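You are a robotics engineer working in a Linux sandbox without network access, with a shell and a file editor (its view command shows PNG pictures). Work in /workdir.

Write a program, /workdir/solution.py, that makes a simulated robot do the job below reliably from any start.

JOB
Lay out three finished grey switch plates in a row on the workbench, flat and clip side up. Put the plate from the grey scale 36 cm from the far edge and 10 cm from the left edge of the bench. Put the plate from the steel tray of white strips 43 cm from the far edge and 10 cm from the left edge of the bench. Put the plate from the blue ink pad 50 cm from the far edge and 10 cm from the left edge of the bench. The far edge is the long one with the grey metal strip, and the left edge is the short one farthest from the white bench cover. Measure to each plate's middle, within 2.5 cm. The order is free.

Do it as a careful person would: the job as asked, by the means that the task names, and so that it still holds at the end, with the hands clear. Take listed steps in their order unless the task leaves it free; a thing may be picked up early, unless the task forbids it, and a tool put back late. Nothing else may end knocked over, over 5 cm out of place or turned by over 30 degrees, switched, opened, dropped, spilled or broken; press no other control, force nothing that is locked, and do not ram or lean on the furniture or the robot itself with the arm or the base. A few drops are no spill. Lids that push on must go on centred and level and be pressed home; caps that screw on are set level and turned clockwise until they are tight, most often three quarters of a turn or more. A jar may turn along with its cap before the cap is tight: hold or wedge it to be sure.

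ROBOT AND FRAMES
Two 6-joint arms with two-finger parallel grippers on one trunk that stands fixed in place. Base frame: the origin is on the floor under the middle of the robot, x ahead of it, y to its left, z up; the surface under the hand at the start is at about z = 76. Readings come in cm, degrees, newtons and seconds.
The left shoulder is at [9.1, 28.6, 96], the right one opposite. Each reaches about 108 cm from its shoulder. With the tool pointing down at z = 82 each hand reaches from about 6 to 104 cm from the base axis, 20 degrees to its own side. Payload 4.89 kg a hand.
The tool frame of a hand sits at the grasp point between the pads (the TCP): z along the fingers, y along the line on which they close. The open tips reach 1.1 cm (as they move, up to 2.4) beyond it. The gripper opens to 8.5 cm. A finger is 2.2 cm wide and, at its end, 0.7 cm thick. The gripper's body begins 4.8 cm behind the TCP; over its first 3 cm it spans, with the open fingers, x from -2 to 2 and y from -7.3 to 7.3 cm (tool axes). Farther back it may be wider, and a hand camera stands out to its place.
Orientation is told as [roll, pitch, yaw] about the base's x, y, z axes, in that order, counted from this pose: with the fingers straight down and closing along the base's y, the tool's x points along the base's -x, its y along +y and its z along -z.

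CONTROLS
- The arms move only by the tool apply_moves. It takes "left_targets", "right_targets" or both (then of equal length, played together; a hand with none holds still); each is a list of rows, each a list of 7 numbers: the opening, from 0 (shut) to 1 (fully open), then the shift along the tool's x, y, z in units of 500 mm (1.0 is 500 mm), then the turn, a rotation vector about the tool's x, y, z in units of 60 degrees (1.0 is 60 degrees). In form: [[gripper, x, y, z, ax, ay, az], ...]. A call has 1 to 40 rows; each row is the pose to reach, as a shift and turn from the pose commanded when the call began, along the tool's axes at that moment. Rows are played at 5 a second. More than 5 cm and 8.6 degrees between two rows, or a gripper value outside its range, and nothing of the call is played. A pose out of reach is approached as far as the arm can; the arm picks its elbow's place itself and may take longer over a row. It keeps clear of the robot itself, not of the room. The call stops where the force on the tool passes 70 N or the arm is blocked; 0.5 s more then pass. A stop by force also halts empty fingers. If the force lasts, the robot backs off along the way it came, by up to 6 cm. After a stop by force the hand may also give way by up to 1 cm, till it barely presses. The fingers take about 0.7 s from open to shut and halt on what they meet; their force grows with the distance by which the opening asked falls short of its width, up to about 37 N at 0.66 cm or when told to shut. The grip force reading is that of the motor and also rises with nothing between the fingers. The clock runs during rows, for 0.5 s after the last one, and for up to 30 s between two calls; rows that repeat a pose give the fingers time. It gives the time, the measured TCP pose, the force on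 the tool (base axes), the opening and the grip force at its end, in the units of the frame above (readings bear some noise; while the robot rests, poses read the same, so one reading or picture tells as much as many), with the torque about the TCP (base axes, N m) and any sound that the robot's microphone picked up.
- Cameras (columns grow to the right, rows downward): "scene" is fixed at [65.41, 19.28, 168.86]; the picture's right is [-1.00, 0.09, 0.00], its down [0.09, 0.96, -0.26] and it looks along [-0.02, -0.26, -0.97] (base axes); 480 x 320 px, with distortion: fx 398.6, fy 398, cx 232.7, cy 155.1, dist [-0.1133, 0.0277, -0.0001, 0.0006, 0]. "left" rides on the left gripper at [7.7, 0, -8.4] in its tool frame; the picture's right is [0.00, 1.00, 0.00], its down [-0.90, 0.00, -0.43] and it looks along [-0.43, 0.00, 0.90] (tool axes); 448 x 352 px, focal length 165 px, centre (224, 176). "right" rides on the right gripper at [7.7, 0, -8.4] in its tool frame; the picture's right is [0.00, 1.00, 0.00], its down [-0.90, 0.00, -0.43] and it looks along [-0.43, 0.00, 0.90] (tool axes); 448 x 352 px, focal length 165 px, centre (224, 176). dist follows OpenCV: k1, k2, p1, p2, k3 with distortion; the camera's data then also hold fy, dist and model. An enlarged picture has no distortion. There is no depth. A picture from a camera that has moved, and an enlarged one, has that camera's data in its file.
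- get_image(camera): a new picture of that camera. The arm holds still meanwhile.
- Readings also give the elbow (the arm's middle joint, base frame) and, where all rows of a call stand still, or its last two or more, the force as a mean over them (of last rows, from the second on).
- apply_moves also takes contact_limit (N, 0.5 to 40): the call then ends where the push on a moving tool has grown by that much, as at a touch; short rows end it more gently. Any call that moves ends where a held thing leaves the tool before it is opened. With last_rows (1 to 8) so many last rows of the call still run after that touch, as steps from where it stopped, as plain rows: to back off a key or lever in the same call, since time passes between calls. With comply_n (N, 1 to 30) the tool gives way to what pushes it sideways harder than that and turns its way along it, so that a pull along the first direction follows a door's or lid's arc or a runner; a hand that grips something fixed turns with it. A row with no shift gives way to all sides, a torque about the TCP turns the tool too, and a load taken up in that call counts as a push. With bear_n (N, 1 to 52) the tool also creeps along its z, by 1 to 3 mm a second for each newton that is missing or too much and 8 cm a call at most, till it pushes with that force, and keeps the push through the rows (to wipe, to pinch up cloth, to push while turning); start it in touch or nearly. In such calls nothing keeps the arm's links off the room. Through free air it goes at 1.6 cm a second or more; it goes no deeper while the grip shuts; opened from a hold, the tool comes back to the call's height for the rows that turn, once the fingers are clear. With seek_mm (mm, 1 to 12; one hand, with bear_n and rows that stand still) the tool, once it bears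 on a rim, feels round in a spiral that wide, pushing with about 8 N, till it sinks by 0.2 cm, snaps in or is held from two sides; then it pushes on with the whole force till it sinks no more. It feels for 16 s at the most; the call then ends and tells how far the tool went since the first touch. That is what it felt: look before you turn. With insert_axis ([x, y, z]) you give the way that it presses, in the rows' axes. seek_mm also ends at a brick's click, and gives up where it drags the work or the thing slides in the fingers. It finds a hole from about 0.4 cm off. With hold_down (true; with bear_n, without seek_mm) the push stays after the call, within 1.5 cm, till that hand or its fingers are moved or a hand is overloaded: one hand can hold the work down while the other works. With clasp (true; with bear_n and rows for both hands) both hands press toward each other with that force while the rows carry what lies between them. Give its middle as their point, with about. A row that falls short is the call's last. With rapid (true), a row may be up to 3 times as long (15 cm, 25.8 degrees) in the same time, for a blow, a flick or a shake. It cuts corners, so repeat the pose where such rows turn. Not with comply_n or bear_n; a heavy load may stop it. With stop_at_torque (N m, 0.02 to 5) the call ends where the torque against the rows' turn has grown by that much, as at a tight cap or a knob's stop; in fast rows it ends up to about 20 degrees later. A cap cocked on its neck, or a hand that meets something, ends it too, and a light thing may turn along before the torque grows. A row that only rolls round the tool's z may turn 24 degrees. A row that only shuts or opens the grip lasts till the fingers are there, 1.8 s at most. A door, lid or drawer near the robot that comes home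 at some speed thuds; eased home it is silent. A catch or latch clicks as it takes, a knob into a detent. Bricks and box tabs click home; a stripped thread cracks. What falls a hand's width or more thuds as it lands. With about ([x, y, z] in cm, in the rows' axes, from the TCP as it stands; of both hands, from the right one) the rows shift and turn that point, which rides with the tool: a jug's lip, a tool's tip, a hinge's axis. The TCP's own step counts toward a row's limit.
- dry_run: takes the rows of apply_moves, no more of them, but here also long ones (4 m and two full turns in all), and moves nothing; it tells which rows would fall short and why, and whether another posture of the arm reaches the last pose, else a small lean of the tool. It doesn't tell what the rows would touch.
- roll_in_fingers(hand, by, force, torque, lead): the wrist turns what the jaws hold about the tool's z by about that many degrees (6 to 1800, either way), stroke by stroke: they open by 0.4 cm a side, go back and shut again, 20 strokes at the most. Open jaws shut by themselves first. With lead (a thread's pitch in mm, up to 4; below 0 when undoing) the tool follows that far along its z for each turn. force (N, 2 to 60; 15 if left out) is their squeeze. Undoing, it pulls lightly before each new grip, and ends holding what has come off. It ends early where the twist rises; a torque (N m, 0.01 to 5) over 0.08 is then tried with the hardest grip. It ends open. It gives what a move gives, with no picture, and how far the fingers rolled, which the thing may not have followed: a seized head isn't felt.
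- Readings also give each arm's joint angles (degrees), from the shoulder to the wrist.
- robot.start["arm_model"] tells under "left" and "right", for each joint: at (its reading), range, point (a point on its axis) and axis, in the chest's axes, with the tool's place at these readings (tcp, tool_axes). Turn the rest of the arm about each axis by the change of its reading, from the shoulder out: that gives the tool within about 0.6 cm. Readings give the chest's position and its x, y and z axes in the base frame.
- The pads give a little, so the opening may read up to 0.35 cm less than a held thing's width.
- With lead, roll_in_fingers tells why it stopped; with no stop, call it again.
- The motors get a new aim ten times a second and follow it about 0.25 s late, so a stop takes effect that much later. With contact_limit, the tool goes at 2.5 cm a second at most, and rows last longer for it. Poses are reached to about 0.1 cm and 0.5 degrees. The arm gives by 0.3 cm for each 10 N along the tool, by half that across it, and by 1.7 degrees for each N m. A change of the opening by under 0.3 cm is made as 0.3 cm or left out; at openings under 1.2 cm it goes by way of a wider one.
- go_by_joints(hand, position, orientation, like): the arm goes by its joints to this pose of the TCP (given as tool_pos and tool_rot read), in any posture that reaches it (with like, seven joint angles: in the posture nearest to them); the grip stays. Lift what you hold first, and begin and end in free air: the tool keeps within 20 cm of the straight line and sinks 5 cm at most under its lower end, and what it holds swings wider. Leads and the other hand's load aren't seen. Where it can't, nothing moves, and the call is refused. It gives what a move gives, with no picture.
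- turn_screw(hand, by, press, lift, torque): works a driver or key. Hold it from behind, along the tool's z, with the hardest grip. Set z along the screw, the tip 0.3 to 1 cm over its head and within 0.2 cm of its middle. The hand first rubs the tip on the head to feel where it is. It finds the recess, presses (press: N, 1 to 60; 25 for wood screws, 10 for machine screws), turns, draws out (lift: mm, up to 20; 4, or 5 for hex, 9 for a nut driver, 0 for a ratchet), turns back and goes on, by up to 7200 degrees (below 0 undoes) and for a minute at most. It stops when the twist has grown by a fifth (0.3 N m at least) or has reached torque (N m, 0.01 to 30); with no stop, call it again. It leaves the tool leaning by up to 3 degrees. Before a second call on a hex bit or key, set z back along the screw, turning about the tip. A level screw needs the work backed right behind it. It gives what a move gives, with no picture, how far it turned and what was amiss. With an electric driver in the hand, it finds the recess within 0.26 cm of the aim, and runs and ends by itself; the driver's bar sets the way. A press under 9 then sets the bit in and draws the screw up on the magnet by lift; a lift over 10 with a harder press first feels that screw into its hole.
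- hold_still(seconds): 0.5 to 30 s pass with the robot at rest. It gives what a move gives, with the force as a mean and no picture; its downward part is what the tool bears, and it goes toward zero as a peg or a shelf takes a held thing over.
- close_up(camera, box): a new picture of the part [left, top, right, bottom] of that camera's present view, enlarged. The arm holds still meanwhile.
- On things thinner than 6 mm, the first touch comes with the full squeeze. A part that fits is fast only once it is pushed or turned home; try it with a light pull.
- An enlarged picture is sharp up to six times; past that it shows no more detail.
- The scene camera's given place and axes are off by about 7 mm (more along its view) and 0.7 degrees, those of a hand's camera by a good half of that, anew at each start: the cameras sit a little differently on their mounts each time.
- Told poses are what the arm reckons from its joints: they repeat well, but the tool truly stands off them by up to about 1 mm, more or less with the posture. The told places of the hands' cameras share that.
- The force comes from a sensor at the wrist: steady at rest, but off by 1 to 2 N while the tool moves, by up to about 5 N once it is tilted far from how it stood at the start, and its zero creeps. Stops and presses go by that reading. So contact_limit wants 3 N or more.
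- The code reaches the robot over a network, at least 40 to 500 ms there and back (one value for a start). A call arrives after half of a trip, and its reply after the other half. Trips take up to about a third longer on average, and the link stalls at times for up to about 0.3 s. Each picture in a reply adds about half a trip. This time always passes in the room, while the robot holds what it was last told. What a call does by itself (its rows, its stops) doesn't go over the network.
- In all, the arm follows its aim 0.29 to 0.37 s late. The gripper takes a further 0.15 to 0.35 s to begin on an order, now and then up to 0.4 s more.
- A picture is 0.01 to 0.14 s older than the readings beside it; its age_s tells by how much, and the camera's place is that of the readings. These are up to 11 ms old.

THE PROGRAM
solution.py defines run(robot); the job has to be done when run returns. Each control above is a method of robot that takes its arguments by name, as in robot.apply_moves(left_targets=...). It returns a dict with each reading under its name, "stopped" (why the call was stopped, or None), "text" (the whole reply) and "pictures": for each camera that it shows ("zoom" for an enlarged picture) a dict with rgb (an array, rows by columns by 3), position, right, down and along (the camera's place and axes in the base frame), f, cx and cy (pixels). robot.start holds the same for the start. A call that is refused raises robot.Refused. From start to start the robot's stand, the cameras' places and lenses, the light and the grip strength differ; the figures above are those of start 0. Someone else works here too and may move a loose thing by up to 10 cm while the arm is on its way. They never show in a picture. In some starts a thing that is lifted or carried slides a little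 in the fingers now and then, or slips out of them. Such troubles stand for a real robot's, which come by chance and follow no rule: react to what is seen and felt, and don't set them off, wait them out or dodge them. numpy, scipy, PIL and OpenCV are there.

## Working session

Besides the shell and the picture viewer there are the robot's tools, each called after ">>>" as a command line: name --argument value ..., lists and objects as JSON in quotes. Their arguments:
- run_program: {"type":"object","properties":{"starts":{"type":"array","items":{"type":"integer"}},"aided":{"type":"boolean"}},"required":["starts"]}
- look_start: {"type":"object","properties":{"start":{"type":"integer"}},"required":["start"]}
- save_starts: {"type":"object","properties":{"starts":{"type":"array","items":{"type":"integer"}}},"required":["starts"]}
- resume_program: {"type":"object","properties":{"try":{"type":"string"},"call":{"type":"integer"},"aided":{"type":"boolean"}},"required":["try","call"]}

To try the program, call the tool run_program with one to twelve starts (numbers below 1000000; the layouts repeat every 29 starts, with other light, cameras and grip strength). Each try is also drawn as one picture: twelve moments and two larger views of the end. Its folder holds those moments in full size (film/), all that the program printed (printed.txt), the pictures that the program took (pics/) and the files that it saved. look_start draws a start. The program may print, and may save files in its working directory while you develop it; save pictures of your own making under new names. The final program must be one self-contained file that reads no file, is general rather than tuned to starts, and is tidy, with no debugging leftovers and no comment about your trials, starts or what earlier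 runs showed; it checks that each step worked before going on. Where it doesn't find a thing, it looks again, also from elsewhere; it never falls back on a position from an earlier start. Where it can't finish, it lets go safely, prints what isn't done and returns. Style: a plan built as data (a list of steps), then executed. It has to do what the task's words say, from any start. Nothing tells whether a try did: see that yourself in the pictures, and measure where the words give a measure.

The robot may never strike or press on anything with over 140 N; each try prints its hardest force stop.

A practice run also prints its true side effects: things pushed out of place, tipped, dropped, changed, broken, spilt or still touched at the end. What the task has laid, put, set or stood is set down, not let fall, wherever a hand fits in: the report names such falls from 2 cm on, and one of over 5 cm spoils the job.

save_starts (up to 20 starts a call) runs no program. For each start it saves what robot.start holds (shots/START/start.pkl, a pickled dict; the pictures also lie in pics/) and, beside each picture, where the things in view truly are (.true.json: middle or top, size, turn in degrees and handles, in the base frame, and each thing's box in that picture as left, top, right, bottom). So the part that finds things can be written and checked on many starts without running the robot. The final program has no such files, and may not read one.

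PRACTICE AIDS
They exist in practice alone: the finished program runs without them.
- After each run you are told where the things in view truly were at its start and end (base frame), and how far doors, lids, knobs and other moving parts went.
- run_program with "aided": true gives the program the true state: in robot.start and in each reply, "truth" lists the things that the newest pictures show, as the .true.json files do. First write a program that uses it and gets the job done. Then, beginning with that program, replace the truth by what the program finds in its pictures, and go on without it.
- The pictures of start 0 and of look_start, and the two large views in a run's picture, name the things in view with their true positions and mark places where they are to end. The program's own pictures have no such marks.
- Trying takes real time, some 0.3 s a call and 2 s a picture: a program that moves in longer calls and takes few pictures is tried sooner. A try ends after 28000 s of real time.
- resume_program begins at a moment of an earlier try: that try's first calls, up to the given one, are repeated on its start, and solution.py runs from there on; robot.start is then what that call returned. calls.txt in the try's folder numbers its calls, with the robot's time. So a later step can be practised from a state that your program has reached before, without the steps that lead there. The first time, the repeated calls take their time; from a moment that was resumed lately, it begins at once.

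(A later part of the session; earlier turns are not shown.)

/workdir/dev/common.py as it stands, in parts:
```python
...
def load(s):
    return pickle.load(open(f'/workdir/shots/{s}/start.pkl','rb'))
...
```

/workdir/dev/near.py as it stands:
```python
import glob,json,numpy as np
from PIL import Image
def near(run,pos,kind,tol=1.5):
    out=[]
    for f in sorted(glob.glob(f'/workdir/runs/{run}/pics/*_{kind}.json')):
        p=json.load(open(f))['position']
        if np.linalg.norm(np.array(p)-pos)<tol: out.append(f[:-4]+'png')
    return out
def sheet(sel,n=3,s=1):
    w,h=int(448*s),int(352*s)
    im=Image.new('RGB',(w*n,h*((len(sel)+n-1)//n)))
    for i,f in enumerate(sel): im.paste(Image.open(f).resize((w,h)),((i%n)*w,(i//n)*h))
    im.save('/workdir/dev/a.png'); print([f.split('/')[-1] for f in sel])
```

>>> run_program --starts '[101,202,303,404,505,606,707,808,909,1010,1111,1212]'

```text
start 101: the program ran to its end; ended at 216 s after 172 calls; force stops 0; side effects: none; picture: runs/022_start101/film.png
truly, at the start (base frame, cm): assembled switch plate middle [91.2, 5.0, 78.0], turned 90.0 degrees; assembled switch plate middle [69.6, -8.0, 77.6], turned 90.0 degrees; assembled switch plate middle [41.0, 0.0, 77.8], turned 90.0 degrees; ink pad middle [66.0, -8.0, 76.8], turned 90.0 degrees; fitted contact clip middle [69.6, -7.4, 77.7], turned 90.0 degrees; white plastic strip middle [48.8, -2.2, 77.0], turned -180.0 degrees; white plastic strip middle [46.4, -2.5, 77.0], turned -180.0 degrees; white plastic strip middle [44.0, -2.2, 77.0], turned -180.0 degrees; white plastic strip middle [41.6, -2.5, 77.0], turned -180.0 degrees; fitted contact clip middle [41.0, 0.6, 77.9], turned 90.0 degrees; white plastic strip middle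 [39.2, -2.2, 77.0], turned -180.0 degrees; steel tray middle [41.0, 0.0, 77.2], turned -180.0 degrees; white plastic strip middle [36.8, -2.5, 77.0], turned -180.0 degrees; white plastic strip middle [34.4, -2.2, 77.0], turned -180.0 degrees; red plastic bag middle [87.9, -32.1, 77.4]; small parts tin middle [94.5, -29.8, 76.7], turned 148.0 degrees
truly, at the end (base frame, cm): assembled switch plate middle [73.8, 10.0, 76.2], turned 90.0 degrees; assembled switch plate middle [59.8, 10.0, 76.2], turned 90.0 degrees; assembled switch plate middle [66.9, 9.9, 76.2], turned 90.0 degrees; fitted contact clip middle [73.8, 10.6, 76.3], turned 90.0 degrees; fitted contact clip middle [66.9, 10.5, 76.3], turned 90.0 degrees; fitted contact clip middle [59.8, 10.6, 76.3], turned 90.0 degrees; metal scoop middle [40.0, -50.0, 78.1], turned 90.0 degrees; ink pad middle [66.0, -8.1, 76.8], turned 90.0 degrees; digital scale middle [93.0, 5.0, 76.9], turned 90.0 degrees; hand brush middle [37.5, -75.4, 79.9], turned 90.0 degrees; white plastic strip middle [48.8, -2.2, 77.0], turned -180.0 degrees; white plastic strip middle [46.4, -2.5, 77.0], turned -180.0 degrees; digital scale tare button middle [101.6, 10.5, 77.9], slid to -0.0 (shut 0.0, open 0.2); white plastic strip middle [44.0, -2.2, 77.0], turned -180.0 degrees; white plastic strip middle [41.6, -2.5, 77.0], turned -180.0 degrees; steel tray middle [41.0, 0.0, 77.2], turned -180.0 degrees
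truly, parts that move: digital scale tare button slides from 0 (shut) to 2 (open) mm: -0 at the start, -0 to -0 on the way, -0 at the end
Trying again with the plate from the ink pad: stopped in row 5 (left hand): the held thing left the tool; the commanded pose is now the measured one
Trying again with the plate from the ink pad: something is under the fingers
Trying again with the plate from the ink pad: something is under the fingers
Trying again with the plate from the ink pad: something is under the fingers

start 202: the program ran to its end; ended at 111 s after 123 calls; force stops 0; side effects: none; picture: runs/022_start202/film.png
truly, at the start (base frame, cm): assembled switch plate middle [91.2, 5.0, 78.0], turned 90.0 degrees; workbench top [80.0, -78.0, 76.0], turned 90.0 degrees; assembled switch plate middle [69.6, -8.0, 77.6], turned 90.0 degrees; assembled switch plate middle [41.0, 0.0, 77.8], turned 90.0 degrees; white plastic strip middle [48.8, -2.2, 77.0], turned 180.0 degrees; white plastic strip middle [46.4, -2.5, 77.0], turned 180.0 degrees; ink pad middle [66.0, -8.0, 76.8], turned 90.0 degrees; white plastic strip middle [44.0, -2.2, 77.0], turned 180.0 degrees; white plastic strip middle [41.6, -2.5, 77.0], turned 180.0 degrees; fitted contact clip middle [41.0, 0.6, 77.9], turned 90.0 degrees; white plastic strip middle [39.2, -2.2, 77.0], turned 180.0 degrees; steel tray middle [41.0, 0.0, 77.2], turned 180.0 degrees; white plastic strip middle [36.8, -2.5, 77.0], turned 180.0 degrees; white plastic strip middle [34.4, -2.2, 77.0], turned 180.0 degrees; red plastic bag middle [87.9, -32.2, 77.4]
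truly, at the end (base frame, cm): assembled switch plate middle [73.4, 10.0, 76.2], turned 91.0 degrees; workbench top [80.0, -78.0, 76.0], turned 90.0 degrees; assembled switch plate middle [59.4, 10.0, 76.2], turned 89.0 degrees; assembled switch plate middle [66.4, 10.1, 76.2], turned 90.0 degrees; fitted contact clip middle [73.4, 10.6, 76.3], turned 91.0 degrees; fitted contact clip middle [66.4, 10.7, 76.3], turned 90.0 degrees; fitted contact clip middle [59.4, 10.6, 76.3], turned 89.0 degrees; metal scoop middle [40.0, -50.0, 78.1], turned 90.0 degrees; ink pad middle [66.0, -8.0, 76.8], turned 90.0 degrees; digital scale middle [93.0, 5.0, 76.9], turned 90.0 degrees; hand brush middle [37.5, -75.4, 79.9], turned 90.0 degrees; white plastic strip middle [48.8, -2.2, 77.0], turned 180.0 degrees; white plastic strip middle [46.4, -2.5, 77.0], turned 180.0 degrees; digital scale tare button middle [101.6, 10.5, 77.9], slid to -0.0 (shut 0.0, open 0.2); white plastic strip middle [44.0, -2.2, 77.0], turned 180.0 degrees; white plastic strip middle [41.6, -2.5, 77.0], turned 180.0 degrees
truly, parts that move: digital scale tare button slides from 0 (shut) to 2 (open) mm: -0 at the start, -0 to -0 on the way, -0 at the end

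start 303: the program ran to its end; ended at 116 s after 122 calls; force stops 0; side effects: none; picture: runs/022_start303/film.png
truly, at the start (base frame, cm): assembled switch plate middle [86.2, 5.0, 78.0], turned 90.0 degrees; workbench top [75.0, -78.0, 76.0], turned 90.0 degrees; assembled switch plate middle [64.6, -8.0, 77.6], turned 90.0 degrees; assembled switch plate middle [36.0, 0.0, 77.8], turned 90.0 degrees; red plastic bag middle [82.9, -32.2, 77.4]; fitted contact clip middle [64.6, -7.4, 77.7], turned 90.0 degrees; ink pad middle [61.0, -8.0, 76.8], turned 90.0 degrees; small parts tin middle [89.5, -29.9, 76.7], turned 148.0 degrees; pliers handle middle [91.0, -37.8, 76.6], turned to 0.0 degrees (shut 0.0, open 17.0); white plastic strip middle [43.8, -2.2, 77.0], turned 180.0 degrees; white plastic strip middle [41.4, -2.5, 77.0], turned 180.0 degrees; white plastic strip middle [39.0, -2.2, 77.0], turned 180.0 degrees; plastic sprue middle [96.8, -29.1, 76.2], turned 172.0 degrees; steel tray middle [36.0, 0.0, 77.2], turned 180.0 degrees; plastic sprue middle [97.7, -30.5, 76.3], turned 169.0 degrees; white plastic strip middle [36.6, -2.5, 77.0], turned 180.0 degrees
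truly, at the end (base frame, cm): assembled switch plate middle [69.1, 9.8, 76.2], turned 90.0 degrees; workbench top [75.0, -78.0, 76.0], turned 90.0 degrees; assembled switch plate middle [55.3, 9.9, 76.2], turned 89.0 degrees; assembled switch plate middle [62.1, 9.7, 76.2], turned 89.0 degrees; fitted contact clip middle [69.1, 10.4, 76.3], turned 90.0 degrees; fitted contact clip middle [62.1, 10.3, 76.3], turned 89.0 degrees; fitted contact clip middle [55.3, 10.5, 76.3], turned 89.0 degrees; ink pad middle [61.0, -8.0, 76.8], turned 90.0 degrees; metal scoop middle [35.0, -50.0, 78.1], turned 90.0 degrees; digital scale middle [88.0, 5.0, 76.9], turned 90.0 degrees; white plastic strip middle [43.8, -2.2, 77.0], turned -180.0 degrees; hand brush middle [32.5, -75.4, 79.9], turned 90.0 degrees; white plastic strip middle [41.4, -2.5, 77.0], turned -180.0 degrees; white plastic strip middle [39.0, -2.2, 77.0], turned -180.0 degrees; steel clip dish middle [58.0, -72.5, 76.5], turned 94.0 degrees; white plastic strip middle [36.6, -2.5, 77.0], turned -180.0 degrees
truly, parts that move: pliers handle turns from 0 (shut) to 17 (open) degrees: 0 at the start, 0 to 0 on the way, 0 at the end; digital scale tare button slides from 0 (shut) to 2 (open) mm: -0 at the start, -0 to -0 on the way, -0 at the end

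start 404: the program ran to its end; ended at 167 s after 159 calls; force stops 0; side effects: none; picture: runs/022_start404/film.png
truly, at the start (base frame, cm): assembled switch plate middle [91.2, 5.0, 78.0], turned 90.0 degrees; workbench top [80.0, -78.0, 76.0], turned 90.0 degrees; assembled switch plate middle [69.6, -8.0, 77.6], turned 90.0 degrees; assembled switch plate middle [41.0, 0.0, 77.8], turned 90.0 degrees; ink pad middle [66.0, -8.0, 76.8], turned 90.0 degrees; white plastic strip middle [48.8, -2.2, 77.0], turned 180.0 degrees; white plastic strip middle [46.4, -2.5, 77.0], turned 180.0 degrees; red plastic bag middle [87.9, -32.2, 77.4]; white plastic strip middle [44.0, -2.2, 77.0], turned 180.0 degrees; white plastic strip middle [41.6, -2.5, 77.0], turned 180.0 degrees; metal scoop middle [40.0, -50.0, 78.1], turned 90.0 degrees; white plastic strip middle [39.2, -2.2, 77.0], turned 180.0 degrees; fitted contact clip middle [41.0, 0.6, 77.9], turned 90.0 degrees; steel tray middle [41.0, 0.0, 77.2], turned 180.0 degrees; white plastic strip middle [36.8, -2.5, 77.0], turned 180.0 degrees; small parts tin middle [94.5, -29.9, 76.7], turned 148.0 degrees
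truly, at the end (base frame, cm): assembled switch plate middle [73.8, 10.0, 76.2], turned 89.0 degrees; assembled switch plate middle [59.9, 9.8, 76.2], turned 90.0 degrees; assembled switch plate middle [66.8, 9.9, 76.2], turned 90.0 degrees; fitted contact clip middle [73.8, 10.6, 76.3], turned 89.0 degrees; fitted contact clip middle [66.8, 10.5, 76.3], turned 90.0 degrees; fitted contact clip middle [59.9, 10.4, 76.3], turned 90.0 degrees; metal scoop middle [40.0, -50.0, 78.1], turned 90.0 degrees; ink pad middle [66.0, -8.0, 76.8], turned 90.0 degrees; digital scale middle [93.0, 5.0, 76.9], turned 90.0 degrees; hand brush middle [37.5, -75.4, 79.9], turned 90.0 degrees; white plastic strip middle [48.8, -2.2, 77.0], turned 180.0 degrees; white plastic strip middle [46.4, -2.5, 77.0], turned 180.0 degrees; digital scale tare button middle [101.6, 10.5, 77.9], slid to -0.0 (shut 0.0, open 0.2); white plastic strip middle [44.0, -2.2, 77.0], turned 180.0 degrees; white plastic strip middle [41.6, -2.5, 77.0], turned 180.0 degrees; steel tray middle [41.0, 0.0, 77.2], turned 180.0 degrees
truly, parts that move: digital scale tare button slides from 0 (shut) to 2 (open) mm: -0 at the start, -0 to -0 on the way, -0 at the end
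Trying again with the plate from the ink pad: stopped in row 5 (left hand): the held thing left the tool; the commanded pose is now the measured one
Trying again with the plate from the ink pad: stopped in row 6 (left hand): the held thing left the tool; the commanded pose is now the measured one

start 505: the program ran to its end; ended at 150 s after 124 calls; force stops 0; side effects: none; picture: runs/022_start505/film.png
truly, at the start (base frame, cm): assembled switch plate middle [91.2, 10.0, 78.0], turned 90.0 degrees; assembled switch plate middle [69.6, -3.0, 77.6], turned 90.0 degrees; assembled switch plate middle [41.0, 5.0, 77.8], turned 90.0 degrees; white plastic strip middle [48.8, 2.8, 77.0], turned 180.0 degrees; ink pad middle [66.0, -3.0, 76.8], turned 90.0 degrees; white plastic strip middle [46.4, 2.5, 77.0], turned 180.0 degrees; white plastic strip middle [44.0, 2.8, 77.0], turned 180.0 degrees; white plastic strip middle [41.6, 2.5, 77.0], turned 180.0 degrees; white plastic strip middle [39.2, 2.8, 77.0], turned 180.0 degrees; fitted contact clip middle [41.0, 5.6, 77.9], turned 90.0 degrees; steel tray middle [41.0, 5.0, 77.2], turned 180.0 degrees; white plastic strip middle [36.8, 2.5, 77.0], turned 180.0 degrees; white plastic strip middle [34.4, 2.8, 77.0], turned 180.0 degrees; red plastic bag middle [87.9, -27.2, 77.4]; metal scoop middle [40.0, -45.0, 78.1], turned 90.0 degrees
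truly, at the end (base frame, cm): assembled switch plate middle [73.7, 14.9, 76.2], turned 89.0 degrees; assembled switch plate middle [59.8, 14.9, 76.2], turned 89.0 degrees; assembled switch plate middle [66.7, 14.9, 76.2], turned 90.0 degrees; fitted contact clip middle [73.7, 15.5, 76.3], turned 89.0 degrees; fitted contact clip middle [66.7, 15.6, 76.3], turned 90.0 degrees; fitted contact clip middle [59.8, 15.5, 76.3], turned 89.0 degrees; metal scoop middle [40.0, -45.0, 78.1], turned 90.0 degrees; ink pad middle [66.0, -3.0, 76.8], turned 90.0 degrees; hand brush middle [37.5, -70.4, 79.9], turned 90.0 degrees; digital scale middle [93.0, 10.0, 76.9], turned 90.0 degrees; white plastic strip middle [48.8, 2.8, 77.0], turned -180.0 degrees; white plastic strip middle [46.4, 2.5, 77.0], turned -180.0 degrees; digital scale tare button middle [101.6, 15.5, 77.9], slid to -0.0 (shut 0.0, open 0.2); white plastic strip middle [44.0, 2.8, 77.0], turned -180.0 degrees; steel clip dish middle [63.0, -67.5, 76.5], turned 94.0 degrees; white plastic strip middle [41.6, 2.5, 77.0], turned -180.0 degrees
truly, parts that move: digital scale tare button slides from 0 (shut) to 2 (open) mm: -0 at the start, -0 to -0 on the way, -0 at the end

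start 606: the program ran to its end; ended at 115 s after 123 calls; force stops 0; side effects: none; picture: runs/022_start606/film.png
truly, at the start (base frame, cm): assembled switch plate middle [91.2, 5.0, 78.0], turned 90.0 degrees; workbench top [80.0, -78.0, 76.0], turned 90.0 degrees; assembled switch plate middle [69.6, -8.0, 77.6], turned 90.0 degrees; assembled switch plate middle [41.0, 0.0, 77.8], turned 90.0 degrees; white plastic strip middle [48.8, -2.2, 77.0], turned 180.0 degrees; white plastic strip middle [46.4, -2.5, 77.0], turned 180.0 degrees; fitted contact clip middle [69.6, -7.4, 77.7], turned 90.0 degrees; ink pad middle [66.0, -8.0, 76.8], turned 90.0 degrees; white plastic strip middle [44.0, -2.2, 77.0], turned 180.0 degrees; white plastic strip middle [41.6, -2.5, 77.0], turned 180.0 degrees; fitted contact clip middle [41.0, 0.6, 77.9], turned 90.0 degrees; white plastic strip middle [39.2, -2.2, 77.0], turned 180.0 degrees; steel tray middle [41.0, 0.0, 77.2], turned 180.0 degrees; white plastic strip middle [36.8, -2.5, 77.0], turned 180.0 degrees; white plastic strip middle [34.4, -2.2, 77.0], turned 180.0 degrees; digital scale middle [93.0, 5.0, 76.9], turned 90.0 degrees
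truly, at the end (base frame, cm): assembled switch plate middle [74.2, 10.0, 76.2], turned 90.0 degrees; assembled switch plate middle [60.1, 10.0, 76.2], turned 90.0 degrees; assembled switch plate middle [67.1, 10.0, 76.2], turned 90.0 degrees; fitted contact clip middle [74.2, 10.6, 76.3], turned 90.0 degrees; fitted contact clip middle [67.1, 10.7, 76.3], turned 90.0 degrees; fitted contact clip middle [60.1, 10.6, 76.3], turned 90.0 degrees; metal scoop middle [40.0, -50.0, 78.1], turned 90.0 degrees; ink pad middle [66.0, -8.0, 76.8], turned 90.0 degrees; digital scale middle [93.0, 5.0, 76.9], turned 90.0 degrees; hand brush middle [37.5, -75.4, 79.9], turned 90.0 degrees; white plastic strip middle [48.8, -2.2, 77.0], turned -180.0 degrees; white plastic strip middle [46.4, -2.5, 77.0], turned -180.0 degrees; digital scale tare button middle [101.6, 10.5, 77.9], slid to -0.0 (shut 0.0, open 0.2); white plastic strip middle [44.0, -2.2, 77.0], turned -180.0 degrees; white plastic strip middle [41.6, -2.5, 77.0], turned -180.0 degrees; steel tray middle [41.0, 0.0, 77.2], turned -180.0 degrees
truly, parts that move: digital scale tare button slides from 0 (shut) to 2 (open) mm: -0 at the start, -0 to -0 on the way, -0 at the end

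start 707: the program ran to its end; ended at 105 s after 124 calls; force stops 0; side effects: none; picture: runs/022_start707/film.png
truly, at the start (base frame, cm): assembled switch plate middle [91.2, 5.0, 78.0], turned 90.0 degrees; assembled switch plate middle [69.6, -8.0, 77.6], turned 90.0 degrees; assembled switch plate middle [41.0, 0.0, 77.8], turned 90.0 degrees; ink pad middle [66.0, -8.0, 76.8], turned 90.0 degrees; white plastic strip middle [48.8, -2.2, 77.0], turned -180.0 degrees; white plastic strip middle [46.4, -2.5, 77.0], turned -180.0 degrees; white plastic strip middle [44.0, -2.2, 77.0], turned -180.0 degrees; fitted contact clip middle [41.0, 0.6, 77.9], turned 90.0 degrees; white plastic strip middle [41.6, -2.5, 77.0], turned -180.0 degrees; red plastic bag middle [87.9, -32.1, 77.4]; steel tray middle [41.0, 0.0, 77.2], turned -180.0 degrees; white plastic strip middle [39.2, -2.2, 77.0], turned -180.0 degrees; white plastic strip middle [36.8, -2.5, 77.0], turned -180.0 degrees; white plastic strip middle [34.4, -2.2, 77.0], turned -180.0 degrees; small parts tin middle [94.5, -29.8, 76.7], turned 148.0 degrees; fitted contact clip middle [91.2, 5.7, 78.1], turned 90.0 degrees
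truly, at the end (base frame, cm): assembled switch plate middle [73.7, 10.0, 76.2], turned 90.0 degrees; assembled switch plate middle [59.8, 10.0, 76.2], turned 89.0 degrees; assembled switch plate middle [66.6, 10.1, 76.2], turned 90.0 degrees; fitted contact clip middle [66.6, 10.7, 76.3], turned 90.0 degrees; fitted contact clip middle [59.8, 10.7, 76.3], turned 89.0 degrees; metal scoop middle [40.0, -50.0, 78.1], turned 90.0 degrees; ink pad middle [66.0, -8.0, 76.8], turned 90.0 degrees; digital scale middle [93.0, 5.0, 76.9], turned 90.0 degrees; hand brush middle [37.5, -75.4, 79.9], turned 90.0 degrees; white plastic strip middle [48.8, -2.2, 77.0], turned -180.0 degrees; white plastic strip middle [46.4, -2.5, 77.0], turned -180.0 degrees; digital scale tare button middle [101.6, 10.5, 77.9], slid to -0.0 (shut 0.0, open 0.2); white plastic strip middle [44.0, -2.2, 77.0], turned -180.0 degrees; white plastic strip middle [41.6, -2.5, 77.0], turned -180.0 degrees; steel tray middle [41.0, 0.0, 77.2], turned -180.0 degrees; steel clip dish middle [63.0, -72.5, 76.5], turned 94.0 degrees
truly, parts that move: digital scale tare button slides from 0 (shut) to 2 (open) mm: -0 at the start, -0 to -0 on the way, -0 at the end

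start 808: the program ran to its end; ended at 106 s after 123 calls; force stops 0; side effects: none; picture: runs/022_start808/film.png
truly, at the start (base frame, cm): assembled switch plate middle [91.2, 5.0, 78.0], turned 90.0 degrees; workbench top [80.0, -78.0, 76.0], turned 90.0 degrees; assembled switch plate middle [69.6, -8.0, 77.6], turned 90.0 degrees; assembled switch plate middle [41.0, 0.0, 77.8], turned 90.0 degrees; red plastic bag middle [87.9, -32.1, 77.4]; ink pad middle [66.0, -8.0, 76.8], turned 90.0 degrees; small parts tin middle [94.5, -29.8, 76.7], turned 148.0 degrees; pliers handle middle [96.0, -37.8, 76.6], turned to 0.0 degrees (shut 0.0, open 17.0); white plastic strip middle [48.8, -2.2, 77.0], turned -180.0 degrees; bag of contact clips middle [87.6, -51.1, 76.5]; flat-nose pliers middle [93.8, -42.4, 76.6], turned 91.0 degrees; white plastic strip middle [46.4, -2.5, 77.0], turned -180.0 degrees; white plastic strip middle [44.0, -2.2, 77.0], turned -180.0 degrees; steel tray middle [41.0, 0.0, 77.2], turned -180.0 degrees
truly, at the end (base frame, cm): assembled switch plate middle [73.7, 10.0, 76.2], turned 90.0 degrees; workbench top [80.0, -78.0, 76.0], turned 90.0 degrees; assembled switch plate middle [59.5, 9.8, 76.2], turned 91.0 degrees; assembled switch plate middle [66.5, 10.0, 76.2], turned 90.0 degrees; fitted contact clip middle [73.7, 10.6, 76.3], turned 90.0 degrees; fitted contact clip middle [66.5, 10.6, 76.3], turned 90.0 degrees; fitted contact clip middle [59.5, 10.5, 76.3], turned 91.0 degrees; metal scoop middle [40.0, -50.0, 78.1], turned 90.0 degrees; ink pad middle [66.0, -8.0, 76.8], turned 90.0 degrees; digital scale middle [93.0, 5.0, 76.9], turned 90.0 degrees; hand brush middle [37.5, -75.4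, 79.9], turned 90.0 degrees; white plastic strip middle [48.8, -2.2, 77.0], turned -180.0 degrees; white plastic strip middle [46.4, -2.5, 77.0], turned -180.0 degrees; digital scale tare button middle [101.6, 10.5, 77.9], slid to -0.0 (shut 0.0, open 0.2); white plastic strip middle [44.0, -2.2, 77.0], turned -180.0 degrees; white plastic strip middle [41.6, -2.5, 77.0], turned -180.0 degrees
truly, parts that move: pliers handle turns from 0 (shut) to 17 (open) degrees: 0 at the start, 0 to 0 on the way, 0 at the end; digital scale tare button slides from 0 (shut) to 2 (open) mm: -0 at the start, -0 to -0 on the way, -0 at the end

start 909: the program ran to its end; ended at 116 s after 121 calls; force stops 0; side effects: none; picture: runs/022_start909/film.png
truly, at the start (base frame, cm): assembled switch plate middle [86.2, 5.0, 78.0], turned 90.0 degrees; workbench top [75.0, -78.0, 76.0], turned 90.0 degrees; assembled switch plate middle [64.6, -8.0, 77.6], turned 90.0 degrees; assembled switch plate middle [36.0, 0.0, 77.8], turned 90.0 degrees; fitted contact clip middle [64.6, -7.4, 77.7], turned 90.0 degrees; ink pad middle [61.0, -8.0, 76.8], turned 90.0 degrees; red plastic bag middle [82.9, -32.2, 77.4]; white plastic strip middle [43.8, -2.2, 77.0], turned 180.0 degrees; white plastic strip middle [41.4, -2.5, 77.0], turned 180.0 degrees; white plastic strip middle [39.0, -2.2, 77.0], turned 180.0 degrees; small parts tin middle [89.5, -29.9, 76.7], turned 148.0 degrees; white plastic strip middle [36.6, -2.5, 77.0], turned 180.0 degrees; white plastic strip middle [34.2, -2.2, 77.0], turned 180.0 degrees; steel tray middle [36.0, 0.0, 77.2], turned 180.0 degrees; white plastic strip middle [31.8, -2.5, 77.0], turned 180.0 degrees; pliers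 handle middle [91.0, -37.8, 76.6], turned to 0.0 degrees (shut 0.0, open 17.0)
truly, at the end (base frame, cm): assembled switch plate middle [68.6, 9.8, 76.2], turned 90.0 degrees; workbench top [75.0, -78.0, 76.0], turned 90.0 degrees; assembled switch plate middle [54.5, 9.7, 76.2], turned 90.0 degrees; assembled switch plate middle [61.6, 9.9, 76.2], turned 90.0 degrees; fitted contact clip middle [68.6, 10.4, 76.3], turned 90.0 degrees; fitted contact clip middle [61.6, 10.5, 76.3], turned 90.0 degrees; fitted contact clip middle [54.5, 10.3, 76.3], turned 90.0 degrees; ink pad middle [61.0, -8.0, 76.8], turned 90.0 degrees; metal scoop middle [35.0, -50.0, 78.1], turned 90.0 degrees; digital scale middle [88.0, 5.0, 76.9], turned 90.0 degrees; white plastic strip middle [43.8, -2.2, 77.0], turned 180.0 degrees; hand brush middle [32.5, -75.4, 79.9], turned 90.0 degrees; white plastic strip middle [41.4, -2.5, 77.0], turned 180.0 degrees; digital scale tare button middle [96.6, 10.5, 77.9], slid to -0.0 (shut 0.0, open 0.2); white plastic strip middle [39.0, -2.2, 77.0], turned 180.0 degrees; steel clip dish middle [58.0, -72.5, 76.5], turned 94.0 degrees
truly, parts that move: pliers handle turns from 0 (shut) to 17 (open) degrees: 0 at the start, 0 to 0 on the way, 0 at the end; digital scale tare button slides from 0 (shut) to 2 (open) mm: -0 at the start, -0 to -0 on the way, -0 at the end

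start 1010: the program ran to its end; ended at 109 s after 123 calls; force stops 0; side effects: none; picture: runs/022_start1010/film.png
truly, at the start (base frame, cm): assembled switch plate middle [91.2, 5.0, 78.0], turned 90.0 degrees; workbench top [80.0, -78.0, 76.0], turned 90.0 degrees; assembled switch plate middle [69.6, -8.0, 77.6], turned 90.0 degrees; assembled switch plate middle [41.0, 0.0, 77.8], turned 90.0 degrees; red plastic bag middle [87.9, -32.2, 77.4]; ink pad middle [66.0, -8.0, 76.8], turned 90.0 degrees; small parts tin middle [94.5, -29.9, 76.7], turned 148.0 degrees; fitted contact clip middle [41.0, 0.6, 77.9], turned 90.0 degrees; white plastic strip middle [48.8, -2.2, 77.0], turned 180.0 degrees; pliers handle middle [96.0, -37.8, 76.6], turned to 0.0 degrees (shut 0.0, open 17.0); steel tray middle [41.0, 0.0, 77.2], turned 180.0 degrees; white plastic strip middle [46.4, -2.5, 77.0], turned 180.0 degrees; white plastic strip middle [44.0, -2.2, 77.0], turned 180.0 degrees; bag of contact clips middle [87.6, -51.1, 76.5]; flat-nose pliers middle [93.8, -42.4, 76.6], turned 91.0 degrees; white plastic strip middle [41.6, -2.5, 77.0], turned 180.0 degrees
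truly, at the end (base frame, cm): assembled switch plate middle [74.0, 9.9, 76.2], turned 90.0 degrees; assembled switch plate middle [60.0, 9.9, 76.2], turned 89.0 degrees; assembled switch plate middle [66.8, 10.0, 76.2], turned 90.0 degrees; fitted contact clip middle [74.0, 10.6, 76.3], turned 90.0 degrees; fitted contact clip middle [66.8, 10.6, 76.3], turned 90.0 degrees; fitted contact clip middle [60.0, 10.6, 76.3], turned 89.0 degrees; metal scoop middle [40.0, -50.0, 78.1], turned 90.0 degrees; ink pad middle [66.0, -8.0, 76.8], turned 90.0 degrees; digital scale middle [93.0, 5.0, 76.9], turned 90.0 degrees; hand brush middle [37.5, -75.4, 79.9], turned 90.0 degrees; white plastic strip middle [48.8, -2.2, 77.0], turned -180.0 degrees; white plastic strip middle [46.4, -2.5, 77.0], turned -180.0 degrees; digital scale tare button middle [101.6, 10.5, 77.9], slid to -0.0 (shut 0.0, open 0.2); white plastic strip middle [44.0, -2.2, 77.0], turned -180.0 degrees; white plastic strip middle [41.6, -2.5, 77.0], turned 180.0 degrees; steel tray middle [41.0, 0.0, 77.2], turned -180.0 degrees
truly, parts that move: pliers handle turns from 0 (shut) to 17 (open) degrees: 0 at the start, 0 to 0 on the way, 0 at the end; digital scale tare button slides from 0 (shut) to 2 (open) mm: -0 at the start, -0 to -0 on the way, -0 at the end

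start 1111: the program ran to its end; ended at 107 s after 124 calls; force stops 0; side effects: none; picture: runs/022_start1111/film.png
truly, at the start (base frame, cm): assembled switch plate middle [91.2, 10.0, 78.0], turned 90.0 degrees; workbench top [80.0, -73.0, 76.0], turned 90.0 degrees; assembled switch plate middle [69.6, -3.0, 77.6], turned 90.0 degrees; assembled switch plate middle [41.0, 5.0, 77.8], turned 90.0 degrees; white plastic strip middle [48.8, 2.8, 77.0], turned 180.0 degrees; ink pad middle [66.0, -3.0, 76.8], turned 90.0 degrees; white plastic strip middle [46.4, 2.5, 77.0], turned 180.0 degrees; white plastic strip middle [44.0, 2.8, 77.0], turned 180.0 degrees; white plastic strip middle [41.6, 2.5, 77.0], turned 180.0 degrees; white plastic strip middle [39.2, 2.8, 77.0], turned 180.0 degrees; fitted contact clip middle [41.0, 5.6, 77.9], turned 90.0 degrees; steel tray middle [41.0, 5.0, 77.2], turned 180.0 degrees; white plastic strip middle [36.8, 2.5, 77.0], turned 180.0 degrees; white plastic strip middle [34.4, 2.8, 77.0], turned 180.0 degrees; metal scoop middle [40.0, -45.0, 78.1], turned 90.0 degrees; red plastic bag middle [87.9, -27.2, 77.4]
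truly, at the end (base frame, cm): assembled switch plate middle [73.7, 14.8, 76.2], turned 91.0 degrees; workbench top [80.0, -73.0, 76.0], turned 90.0 degrees; assembled switch plate middle [60.0, 14.7, 76.2], turned 90.0 degrees; assembled switch plate middle [67.0, 14.6, 76.2], turned 90.0 degrees; fitted contact clip middle [73.7, 15.5, 76.3], turned 91.0 degrees; fitted contact clip middle [67.0, 15.2, 76.3], turned 90.0 degrees; fitted contact clip middle [60.0, 15.4, 76.3], turned 90.0 degrees; metal scoop middle [40.0, -45.0, 78.1], turned 90.0 degrees; ink pad middle [66.0, -3.0, 76.8], turned 90.0 degrees; hand brush middle [37.5, -70.4, 79.9], turned 90.0 degrees; digital scale middle [93.0, 10.0, 76.9], turned 90.0 degrees; white plastic strip middle [48.8, 2.8, 77.0], turned -180.0 degrees; white plastic strip middle [46.4, 2.5, 77.0], turned -180.0 degrees; digital scale tare button middle [101.6, 15.5, 77.9], slid to -0.0 (shut 0.0, open 0.2); white plastic strip middle [44.0, 2.8, 77.0], turned -180.0 degrees; steel clip dish middle [63.0, -67.5, 76.5], turned 94.0 degrees
truly, parts that move: digital scale tare button slides from 0 (shut) to 2 (open) mm: -0 at the start, -0 to -0 on the way, -0 at the end; pliers handle turns from 0 (shut) to 17 (open) degrees: 0 at the start, 0 to 0 on the way, 0 at the end

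start 1212: the program ran to its end; ended at 1086 s after 1423 calls; force stops 0; side effects: done tipped; steel tray was pushed out of place; picture: runs/022_start1212/film.png
truly, at the start (base frame, cm): assembled switch plate middle [91.2, 5.0, 78.0], turned 90.0 degrees; workbench top [80.0, -78.0, 76.0], turned 90.0 degrees; assembled switch plate middle [69.6, -8.0, 77.6], turned 90.0 degrees; assembled switch plate middle [41.0, 0.0, 77.8], turned 90.0 degrees; ink pad middle [66.0, -8.0, 76.8], turned 90.0 degrees; red plastic bag middle [87.9, -32.2, 77.4]; white plastic strip middle [48.8, -2.2, 77.0], turned 180.0 degrees; white plastic strip middle [46.4, -2.5, 77.0], turned 180.0 degrees; small parts tin middle [94.5, -29.9, 76.7], turned 148.0 degrees; white plastic strip middle [44.0, -2.2, 77.0], turned 180.0 degrees; white plastic strip middle [41.6, -2.5, 77.0], turned 180.0 degrees; pliers handle middle [96.0, -37.8, 76.6], turned to 0.0 degrees (shut 0.0, open 17.0); metal scoop middle [40.0, -50.0, 78.1], turned 90.0 degrees; digital scale middle [93.0, 5.0, 76.9], turned 90.0 degrees
truly, at the end (base frame, cm): assembled switch plate middle [73.9, 10.1, 76.2], turned 90.0 degrees; assembled switch plate middle [59.0, 10.0, 78.1], turned 89.0 degrees; assembled switch plate middle [59.9, 10.1, 77.2], turned 89.0 degrees; fitted contact clip middle [73.9, 10.7, 76.3], turned 90.0 degrees; fitted contact clip middle [59.0, 10.6, 78.1], turned 89.0 degrees; fitted contact clip middle [60.0, 10.7, 77.2], turned 89.0 degrees; metal scoop middle [40.0, -50.0, 78.1], turned 90.0 degrees; white plastic strip middle [57.8, 0.7, 77.0], turned 178.0 degrees; white plastic strip middle [55.6, 0.6, 77.0], turned 177.0 degrees; ink pad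 middle [67.0, -8.2, 76.8], turned 87.0 degrees; white plastic strip middle [53.2, 1.1, 77.0], turned 177.0 degrees; hand brush middle [37.5, -75.4, 79.9], turned 90.0 degrees; digital scale middle [93.0, 5.0, 76.9], turned 90.0 degrees; white plastic strip middle [50.8, 0.9, 77.0], turned 177.0 degrees; steel tray middle [50.4, 3.4, 77.2], turned 177.0 degrees; white plastic strip middle [48.4, 1.3, 77.0], turned 177.0 degrees
truly, parts that move: pliers handle turns from 0 (shut) to 17 (open) degrees: 0 at the start, 0 to 0 on the way, 0 at the end; digital scale tare button slides from 0 (shut) to 2 (open) mm: -0 at the start, -0 to -0 on the way, -0 at the end
Trying again with the plate from the scale: stopped in row 8 (left hand): the held thing left the tool; the commanded pose is now the measured one
Trying again with the plate from the tray: stopped in row 7 (left hand): the held thing left the tool; the commanded pose is now the measured one
Trying again with the plate from the tray: the fingers missed the plate
Trying again with the plate from the tray: the fingers missed the plate
Trying again with the plate from the tray: the fingers missed the plate
Trying again with the plate from the tray: the fingers missed the plate
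Trying again with the plate from the tray: the fingers missed the plate
Trying again with the plate from the tray: the fingers missed the plate
Trying again with the plate from the tray: the fingers missed the plate
Trying again with the plate from the tray: the fingers missed the plate
Trying again with the plate from the tray: the fingers missed the plate
Trying again with the plate from the tray: the fingers missed the plate
Trying again with the plate from the tray: the fingers missed the plate
Trying again with the plate from the tray: the fingers missed the plate
Trying again with the plate from the tray: the fingers missed the plate
Trying again with the plate from the tray: the fingers missed the plate
Trying again with the plate from the tray: the fingers missed the plate
Trying again with the plate from the tray: the fingers missed the plate
Trying again with the plate from the tray: the fingers missed the plate
Trying again with the plate from the tray: the fingers missed the plate
Trying again with the plate from the tray: the fingers missed the plate
Trying again with the plate from the tray: the fingers missed the plate
Trying again with the plate from the tray: the fingers missed the plate
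Trying again with the plate from the tray: the fingers missed the plate
Trying again with the plate from the tray: the fingers missed the plate
Trying again with the plate from the tray: the fingers missed the plate
Not done: lay the plate from the tray (it would not come to lie in its place)
Not done: lay the plate from the ink pad (the plate is nowhere to be seen)
Not done: check the row (not in its place: the plate from the tray and the ink pad)
```

View /workdir/runs/022_start1212/film.png

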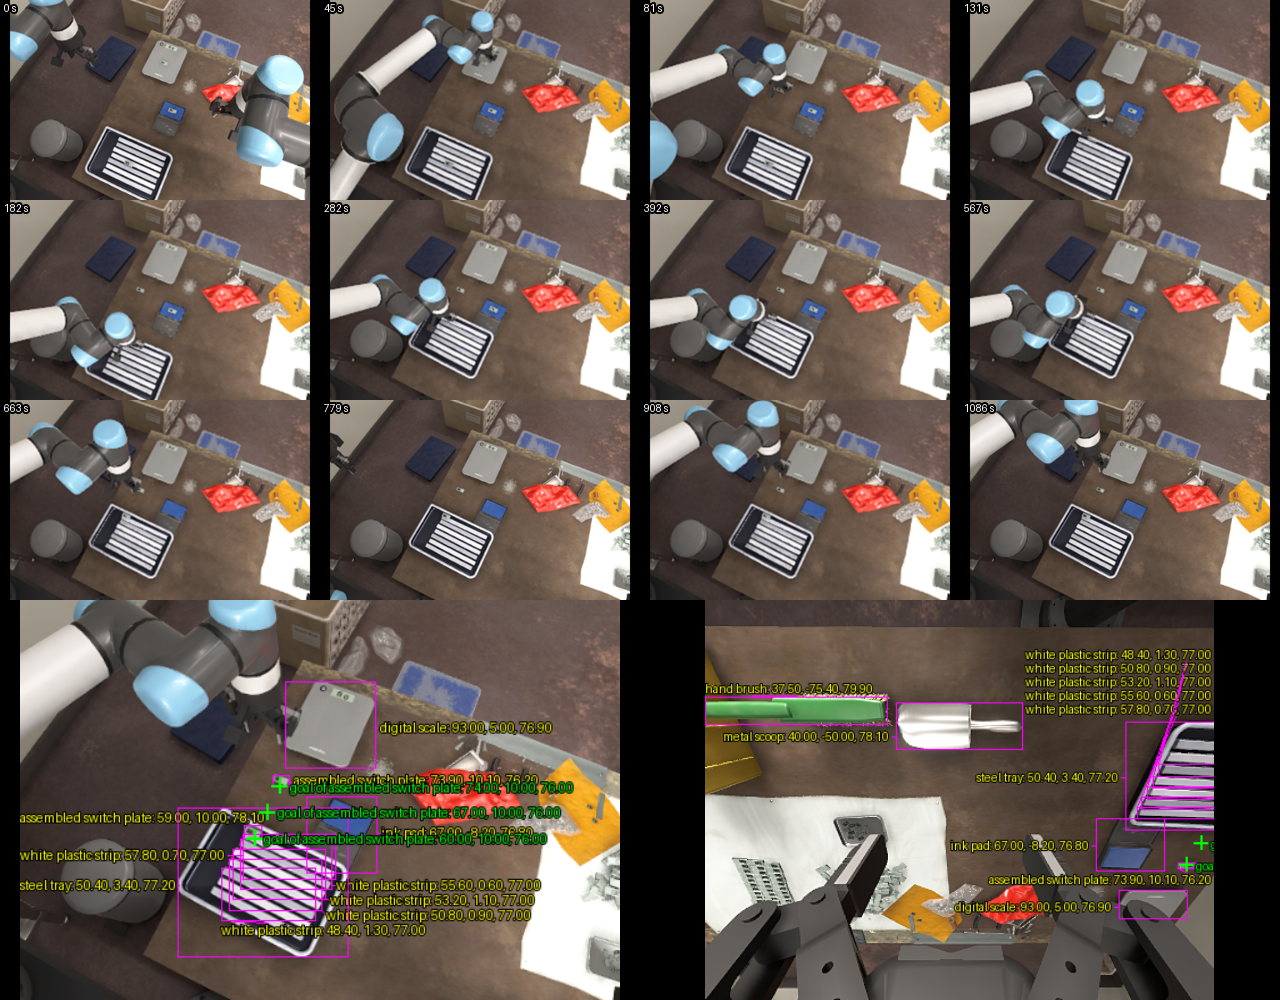

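```bash
cd /workdir && ls runs/022_start1212 | head; sed -n 100,190p runs/022_start1212/calls.txt | tr '\n' ';' | sed 's/  */ /g'; echo; ls runs/022_start1212/pics | wc -l
```

```text
calls.txt
film
film.png
pics
printed.txt
solution.py
100 91.8 s apply_moves;101 92.0 s get_image;102 92.3 s close_up;103 92.7 s dry_run;104 94.1 s apply_moves;105 98.2 s apply_moves;106 99.5 s apply_moves;107 101.6 s apply_moves;108 103.1 s apply_moves;109 105.2 s apply_moves;110 106.6 s apply_moves;111 108.1 s apply_moves;112 108.2 s dry_run;113 110.1 s apply_moves;114 110.3 s get_image;115 110.7 s close_up;116 111.0 s close_up;117 111.4 s close_up;118 111.7 s close_up;119 112.1 s close_up;120 112.4 s close_up;121 112.8 s close_up;122 113.2 s close_up;123 113.5 s close_up;124 113.9 s close_up;125 114.2 s dry_run;126 116.1 s apply_moves;127 116.3 s get_image;128 116.5 s close_up;129 116.9 s dry_run;130 118.6 s apply_moves;131 122.2 s apply_moves;132 123.4 s apply_moves;133 124.7 s apply_moves;134 126.6 s apply_moves;135 128.1 s apply_moves;136 129.5 s apply_moves;137 129.7 s dry_run;138 131.4 s apply_moves;139 131.6 s get_image;140 131.9 s close_up;141 132.2 s dry_run;142 133.7 s apply_moves;143 137.1 s apply_moves;144 138.3 s apply_moves;145 139.6 s apply_moves;146 141.3 s apply_moves;147 142.7 s apply_moves;148 144.0 s apply_moves;149 144.1 s dry_run;150 145.6 s apply_moves;151 145.8 s get_image;152 146.1 s close_up;153 146.4 s dry_run;154 148.1 s apply_moves;155 151.6 s apply_moves;156 152.8 s apply_moves;157 154.1 s apply_moves;158 155.5 s apply_moves;159 157.0 s apply_moves;160 158.4 s apply_moves;161 158.6 s dry_run;162 160.3 s apply_moves;163 160.5 s get_image;164 160.8 s close_up;165 161.2 s dry_run;166 162.6 s apply_moves;167 166.1 s apply_moves;168 167.3 s apply_moves;169 168.6 s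 apply_moves;170 170.2 s apply_moves;171 171.8 s apply_moves;172 173.2 s apply_moves;173 173.4 s dry_run;174 174.9 s apply_moves;175 175.1 s get_image;176 175.4 s close_up;177 175.7 s close_up;178 176.1 s dry_run;179 177.7 s apply_moves;180 182.1 s apply_moves;181 183.3 s apply_moves;182 184.6 s apply_moves;183 186.7 s apply_moves;184 188.0 s apply_moves;185 189.5 s apply_moves;186 191.6 s apply_moves;187 194.3 s apply_moves;188 195.5 s apply_moves;189 197.0 s apply_moves;190 198.4 s apply_moves;
1590
```

```bash
cd /workdir && python3 - <<'EOF'
import glob,json,numpy as np,sys
sys.path.insert(0,'dev')
from near import sheet
fs=sorted(glob.glob('runs/022_start1212/pics/*.json'))
print(open(fs[100]).read()[:600])
for f in fs[60:130]:
    j=json.load(open(f)); print(f.split('/')[-1],j.get('time_s'),np.round(j['position'],1),end=' | ')
EOF
```

```text
{"position": [42.37, 9.98, 108.42], "right": [-0.0061, 1.0, -0.0008], "down": [0.9031, 0.0059, 0.4294], "along": [0.4294, 0.002, -0.9031], "f": 999.6, "cx": 211.9, "cy": 115.5, "age_s": 0.039}
1035_zoom.json None [ 65.1  10.2 106.9] | 1036_zoom.json None [ 65.1  10.2 106.9] | 1037_zoom.json None [ 65.1  10.2 106.9] | 1040_left.json None [ 57.1  20.  107. ] | 1041_zoom.json None [ 57.1  20.  107. ] | 1042_zoom.json None [ 57.2  20.  107. ] | 1043_zoom.json None [ 57.2  20.  107. ] | 1044_zoom.json None [ 57.2  20.  107. ] | 1045_zoom.json None [ 57.2  20.  107. ] | 1046_zoom.json None [ 57.2  20.  107. ] | 1047_zoom.json None [ 57.2  20.  107. ] | 1048_zoom.json None [ 57.2  20.  107. ] | 1049_zoom.json None [ 57.2  20.  107. ] | 1050_zoom.json None [ 57.2  20.  107. ] | 1053_left.json None [ 57.    0.2 106.9] | 1054_zoom.json None [ 57.    0.2 106.9] | 1055_zoom.json None [ 57.    0.2 106.9] | 1056_zoom.json None [ 57.    0.2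 106.9] | 1057_zoom.json None [ 57.    0.2 106.9] | 1058_zoom.json None [ 57.    0.2 106.9] | 1059_zoom.json None [ 57.    0.2 106.9] | 1060_zoom.json None [ 57.    0.2 106.9] | 1061_zoom.json None [ 57.    0.2 106.9] | 1062_zoom.json None [ 57.    0.2 106.9] | 1063_zoom.json None [ 57.    0.2 106.9] | 1066_scene.json None [ 39.9 -12.5 164.2] | 1067_zoom.json None [ 39.9 -12.5 164.2] | 1068_zoom.json None [ 39.9 -12.5 164.2] | 1069_zoom.json None [ 39.9 -12.5 164.2] | 106_left.json None [73.8 10.2 90.9] | 1070_zoom.json None [ 39.9 -12.5 164.2] | 1071_zoom.json None [ 39.9 -12.5 164.2] | 1072_zoom.json None [ 39.9 -12.5 164.2] | 1073_zoom.json None [ 39.9 -12.5 164.2] | 1074_zoom.json None [ 39.9 -12.5 164.2] | 1075_zoom.json None [ 39.9 -12.5 164.2] | 1076_zoom.json None [ 39.9 -12.5 164.2] | 1079_left.json None [ 42.4  10.  108.4] | 107_zoom.json None [73.8 10.2 90.9] | 1080_zoom.json None [ 42.4  10.  108.4] | 1081_zoom.json None [ 42.4  10.  108.4] | 1084_left.json None [58.4 10.1 93.4] | 1085_zoom.json None [58.4 10.1 93.4] | 1088_left.json None [50.8 10.3 93.4] | 1089_zoom.json None [50.8 10.3 93.4] | 1092_left.json None [ 65.2  10.1 108.4] | 1093_zoom.json None [ 65.2  10.1 108.4] | 1094_zoom.json None [ 65.2  10.1 108.4] | 1095_zoom.json None [ 65.2  10.1 108.4] | 1096_zoom.json None [ 65.2  10.  108.4] | 1097_zoom.json None [ 65.2  10.  108.4] | 1098_zoom.json None [ 65.2  10.  108.4] | 1103_left.json None [ 79.9  10.1 106.6] | 1104_zoom.json None [ 79.9  10.1 106.6] | 1105_zoom.json None [ 79.9  10.1 106.6] | 1106_zoom.json None [ 79.9  10.1 106.6] | 1113_left.json None [ 72.6 -12.  102.3] | 1114_zoom.json None [ 72.6 -12.  102.3] | 1115_zoom.json None [ 72.6 -12.  102.3] | 1116_zoom.json None [ 72.6 -12.  102.3] | 1117_zoom.json None [ 72.6 -12.  102.3] | 1118_zoom.json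 None [ 72.6 -12.  102.3] | 1119_zoom.json None [ 72.6 -12.  102.3] | 111_left.json None [ 39.7   0.5 108.4] | 1120_zoom.json None [ 72.6 -12.  102.3] | 1121_zoom.json None [ 72.6 -12.  102.3] | 1124_left.json None [ 65.2 -12.  108.4] | 1125_zoom.json None [ 65.2 -12.  108.4] | 1126_zoom.json None [ 65.2 -12.  108.4] | 1127_zoom.json None [ 65.2 -12.  108.4] | 
```

```bash
cd /workdir && python3 - <<'EOF'
import glob,json,numpy as np,sys
sys.path.insert(0,'dev')
from near import sheet
fs=sorted(glob.glob('runs/022_start1212/pics/*.json'),key=lambda f:int(f.split('/')[-1].split('_')[0]))
sel=[]
for i,f in enumerate(fs):
    n=int(f.split('/')[-1].split('_')[0])
    if 110<n<260:
        j=json.load(open(f))
        if 'left' in f.split('/')[-1] and j['position'][2]<100:
            print(n,np.round(j['position'],1)); sel.append(fs[i+1][:-4]+'png')
sheet(sel[:12],4,0.8)
EOF
```

```text
116 [40.8  0.3 92.6]
145 [50.2  3.2 92.8]
160 [50.3  3.1 92.6]
173 [50.3  3.2 92.6]
187 [50.3  3.1 92.7]
201 [50.3  3.2 92.7]
221 [59.9 10.2 90.8]
225 [52.1 10.  90.9]
230 [52.1 10.4 92.6]
243 [59.8 10.2 92.7]
256 [59.9 10.3 92.7]
['117_zoom.png', '146_zoom.png', '161_zoom.png', '175_zoom.png', '188_zoom.png', '202_zoom.png', '222_zoom.png', '226_zoom.png', '231_zoom.png', '244_zoom.png', '257_zoom.png']
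```

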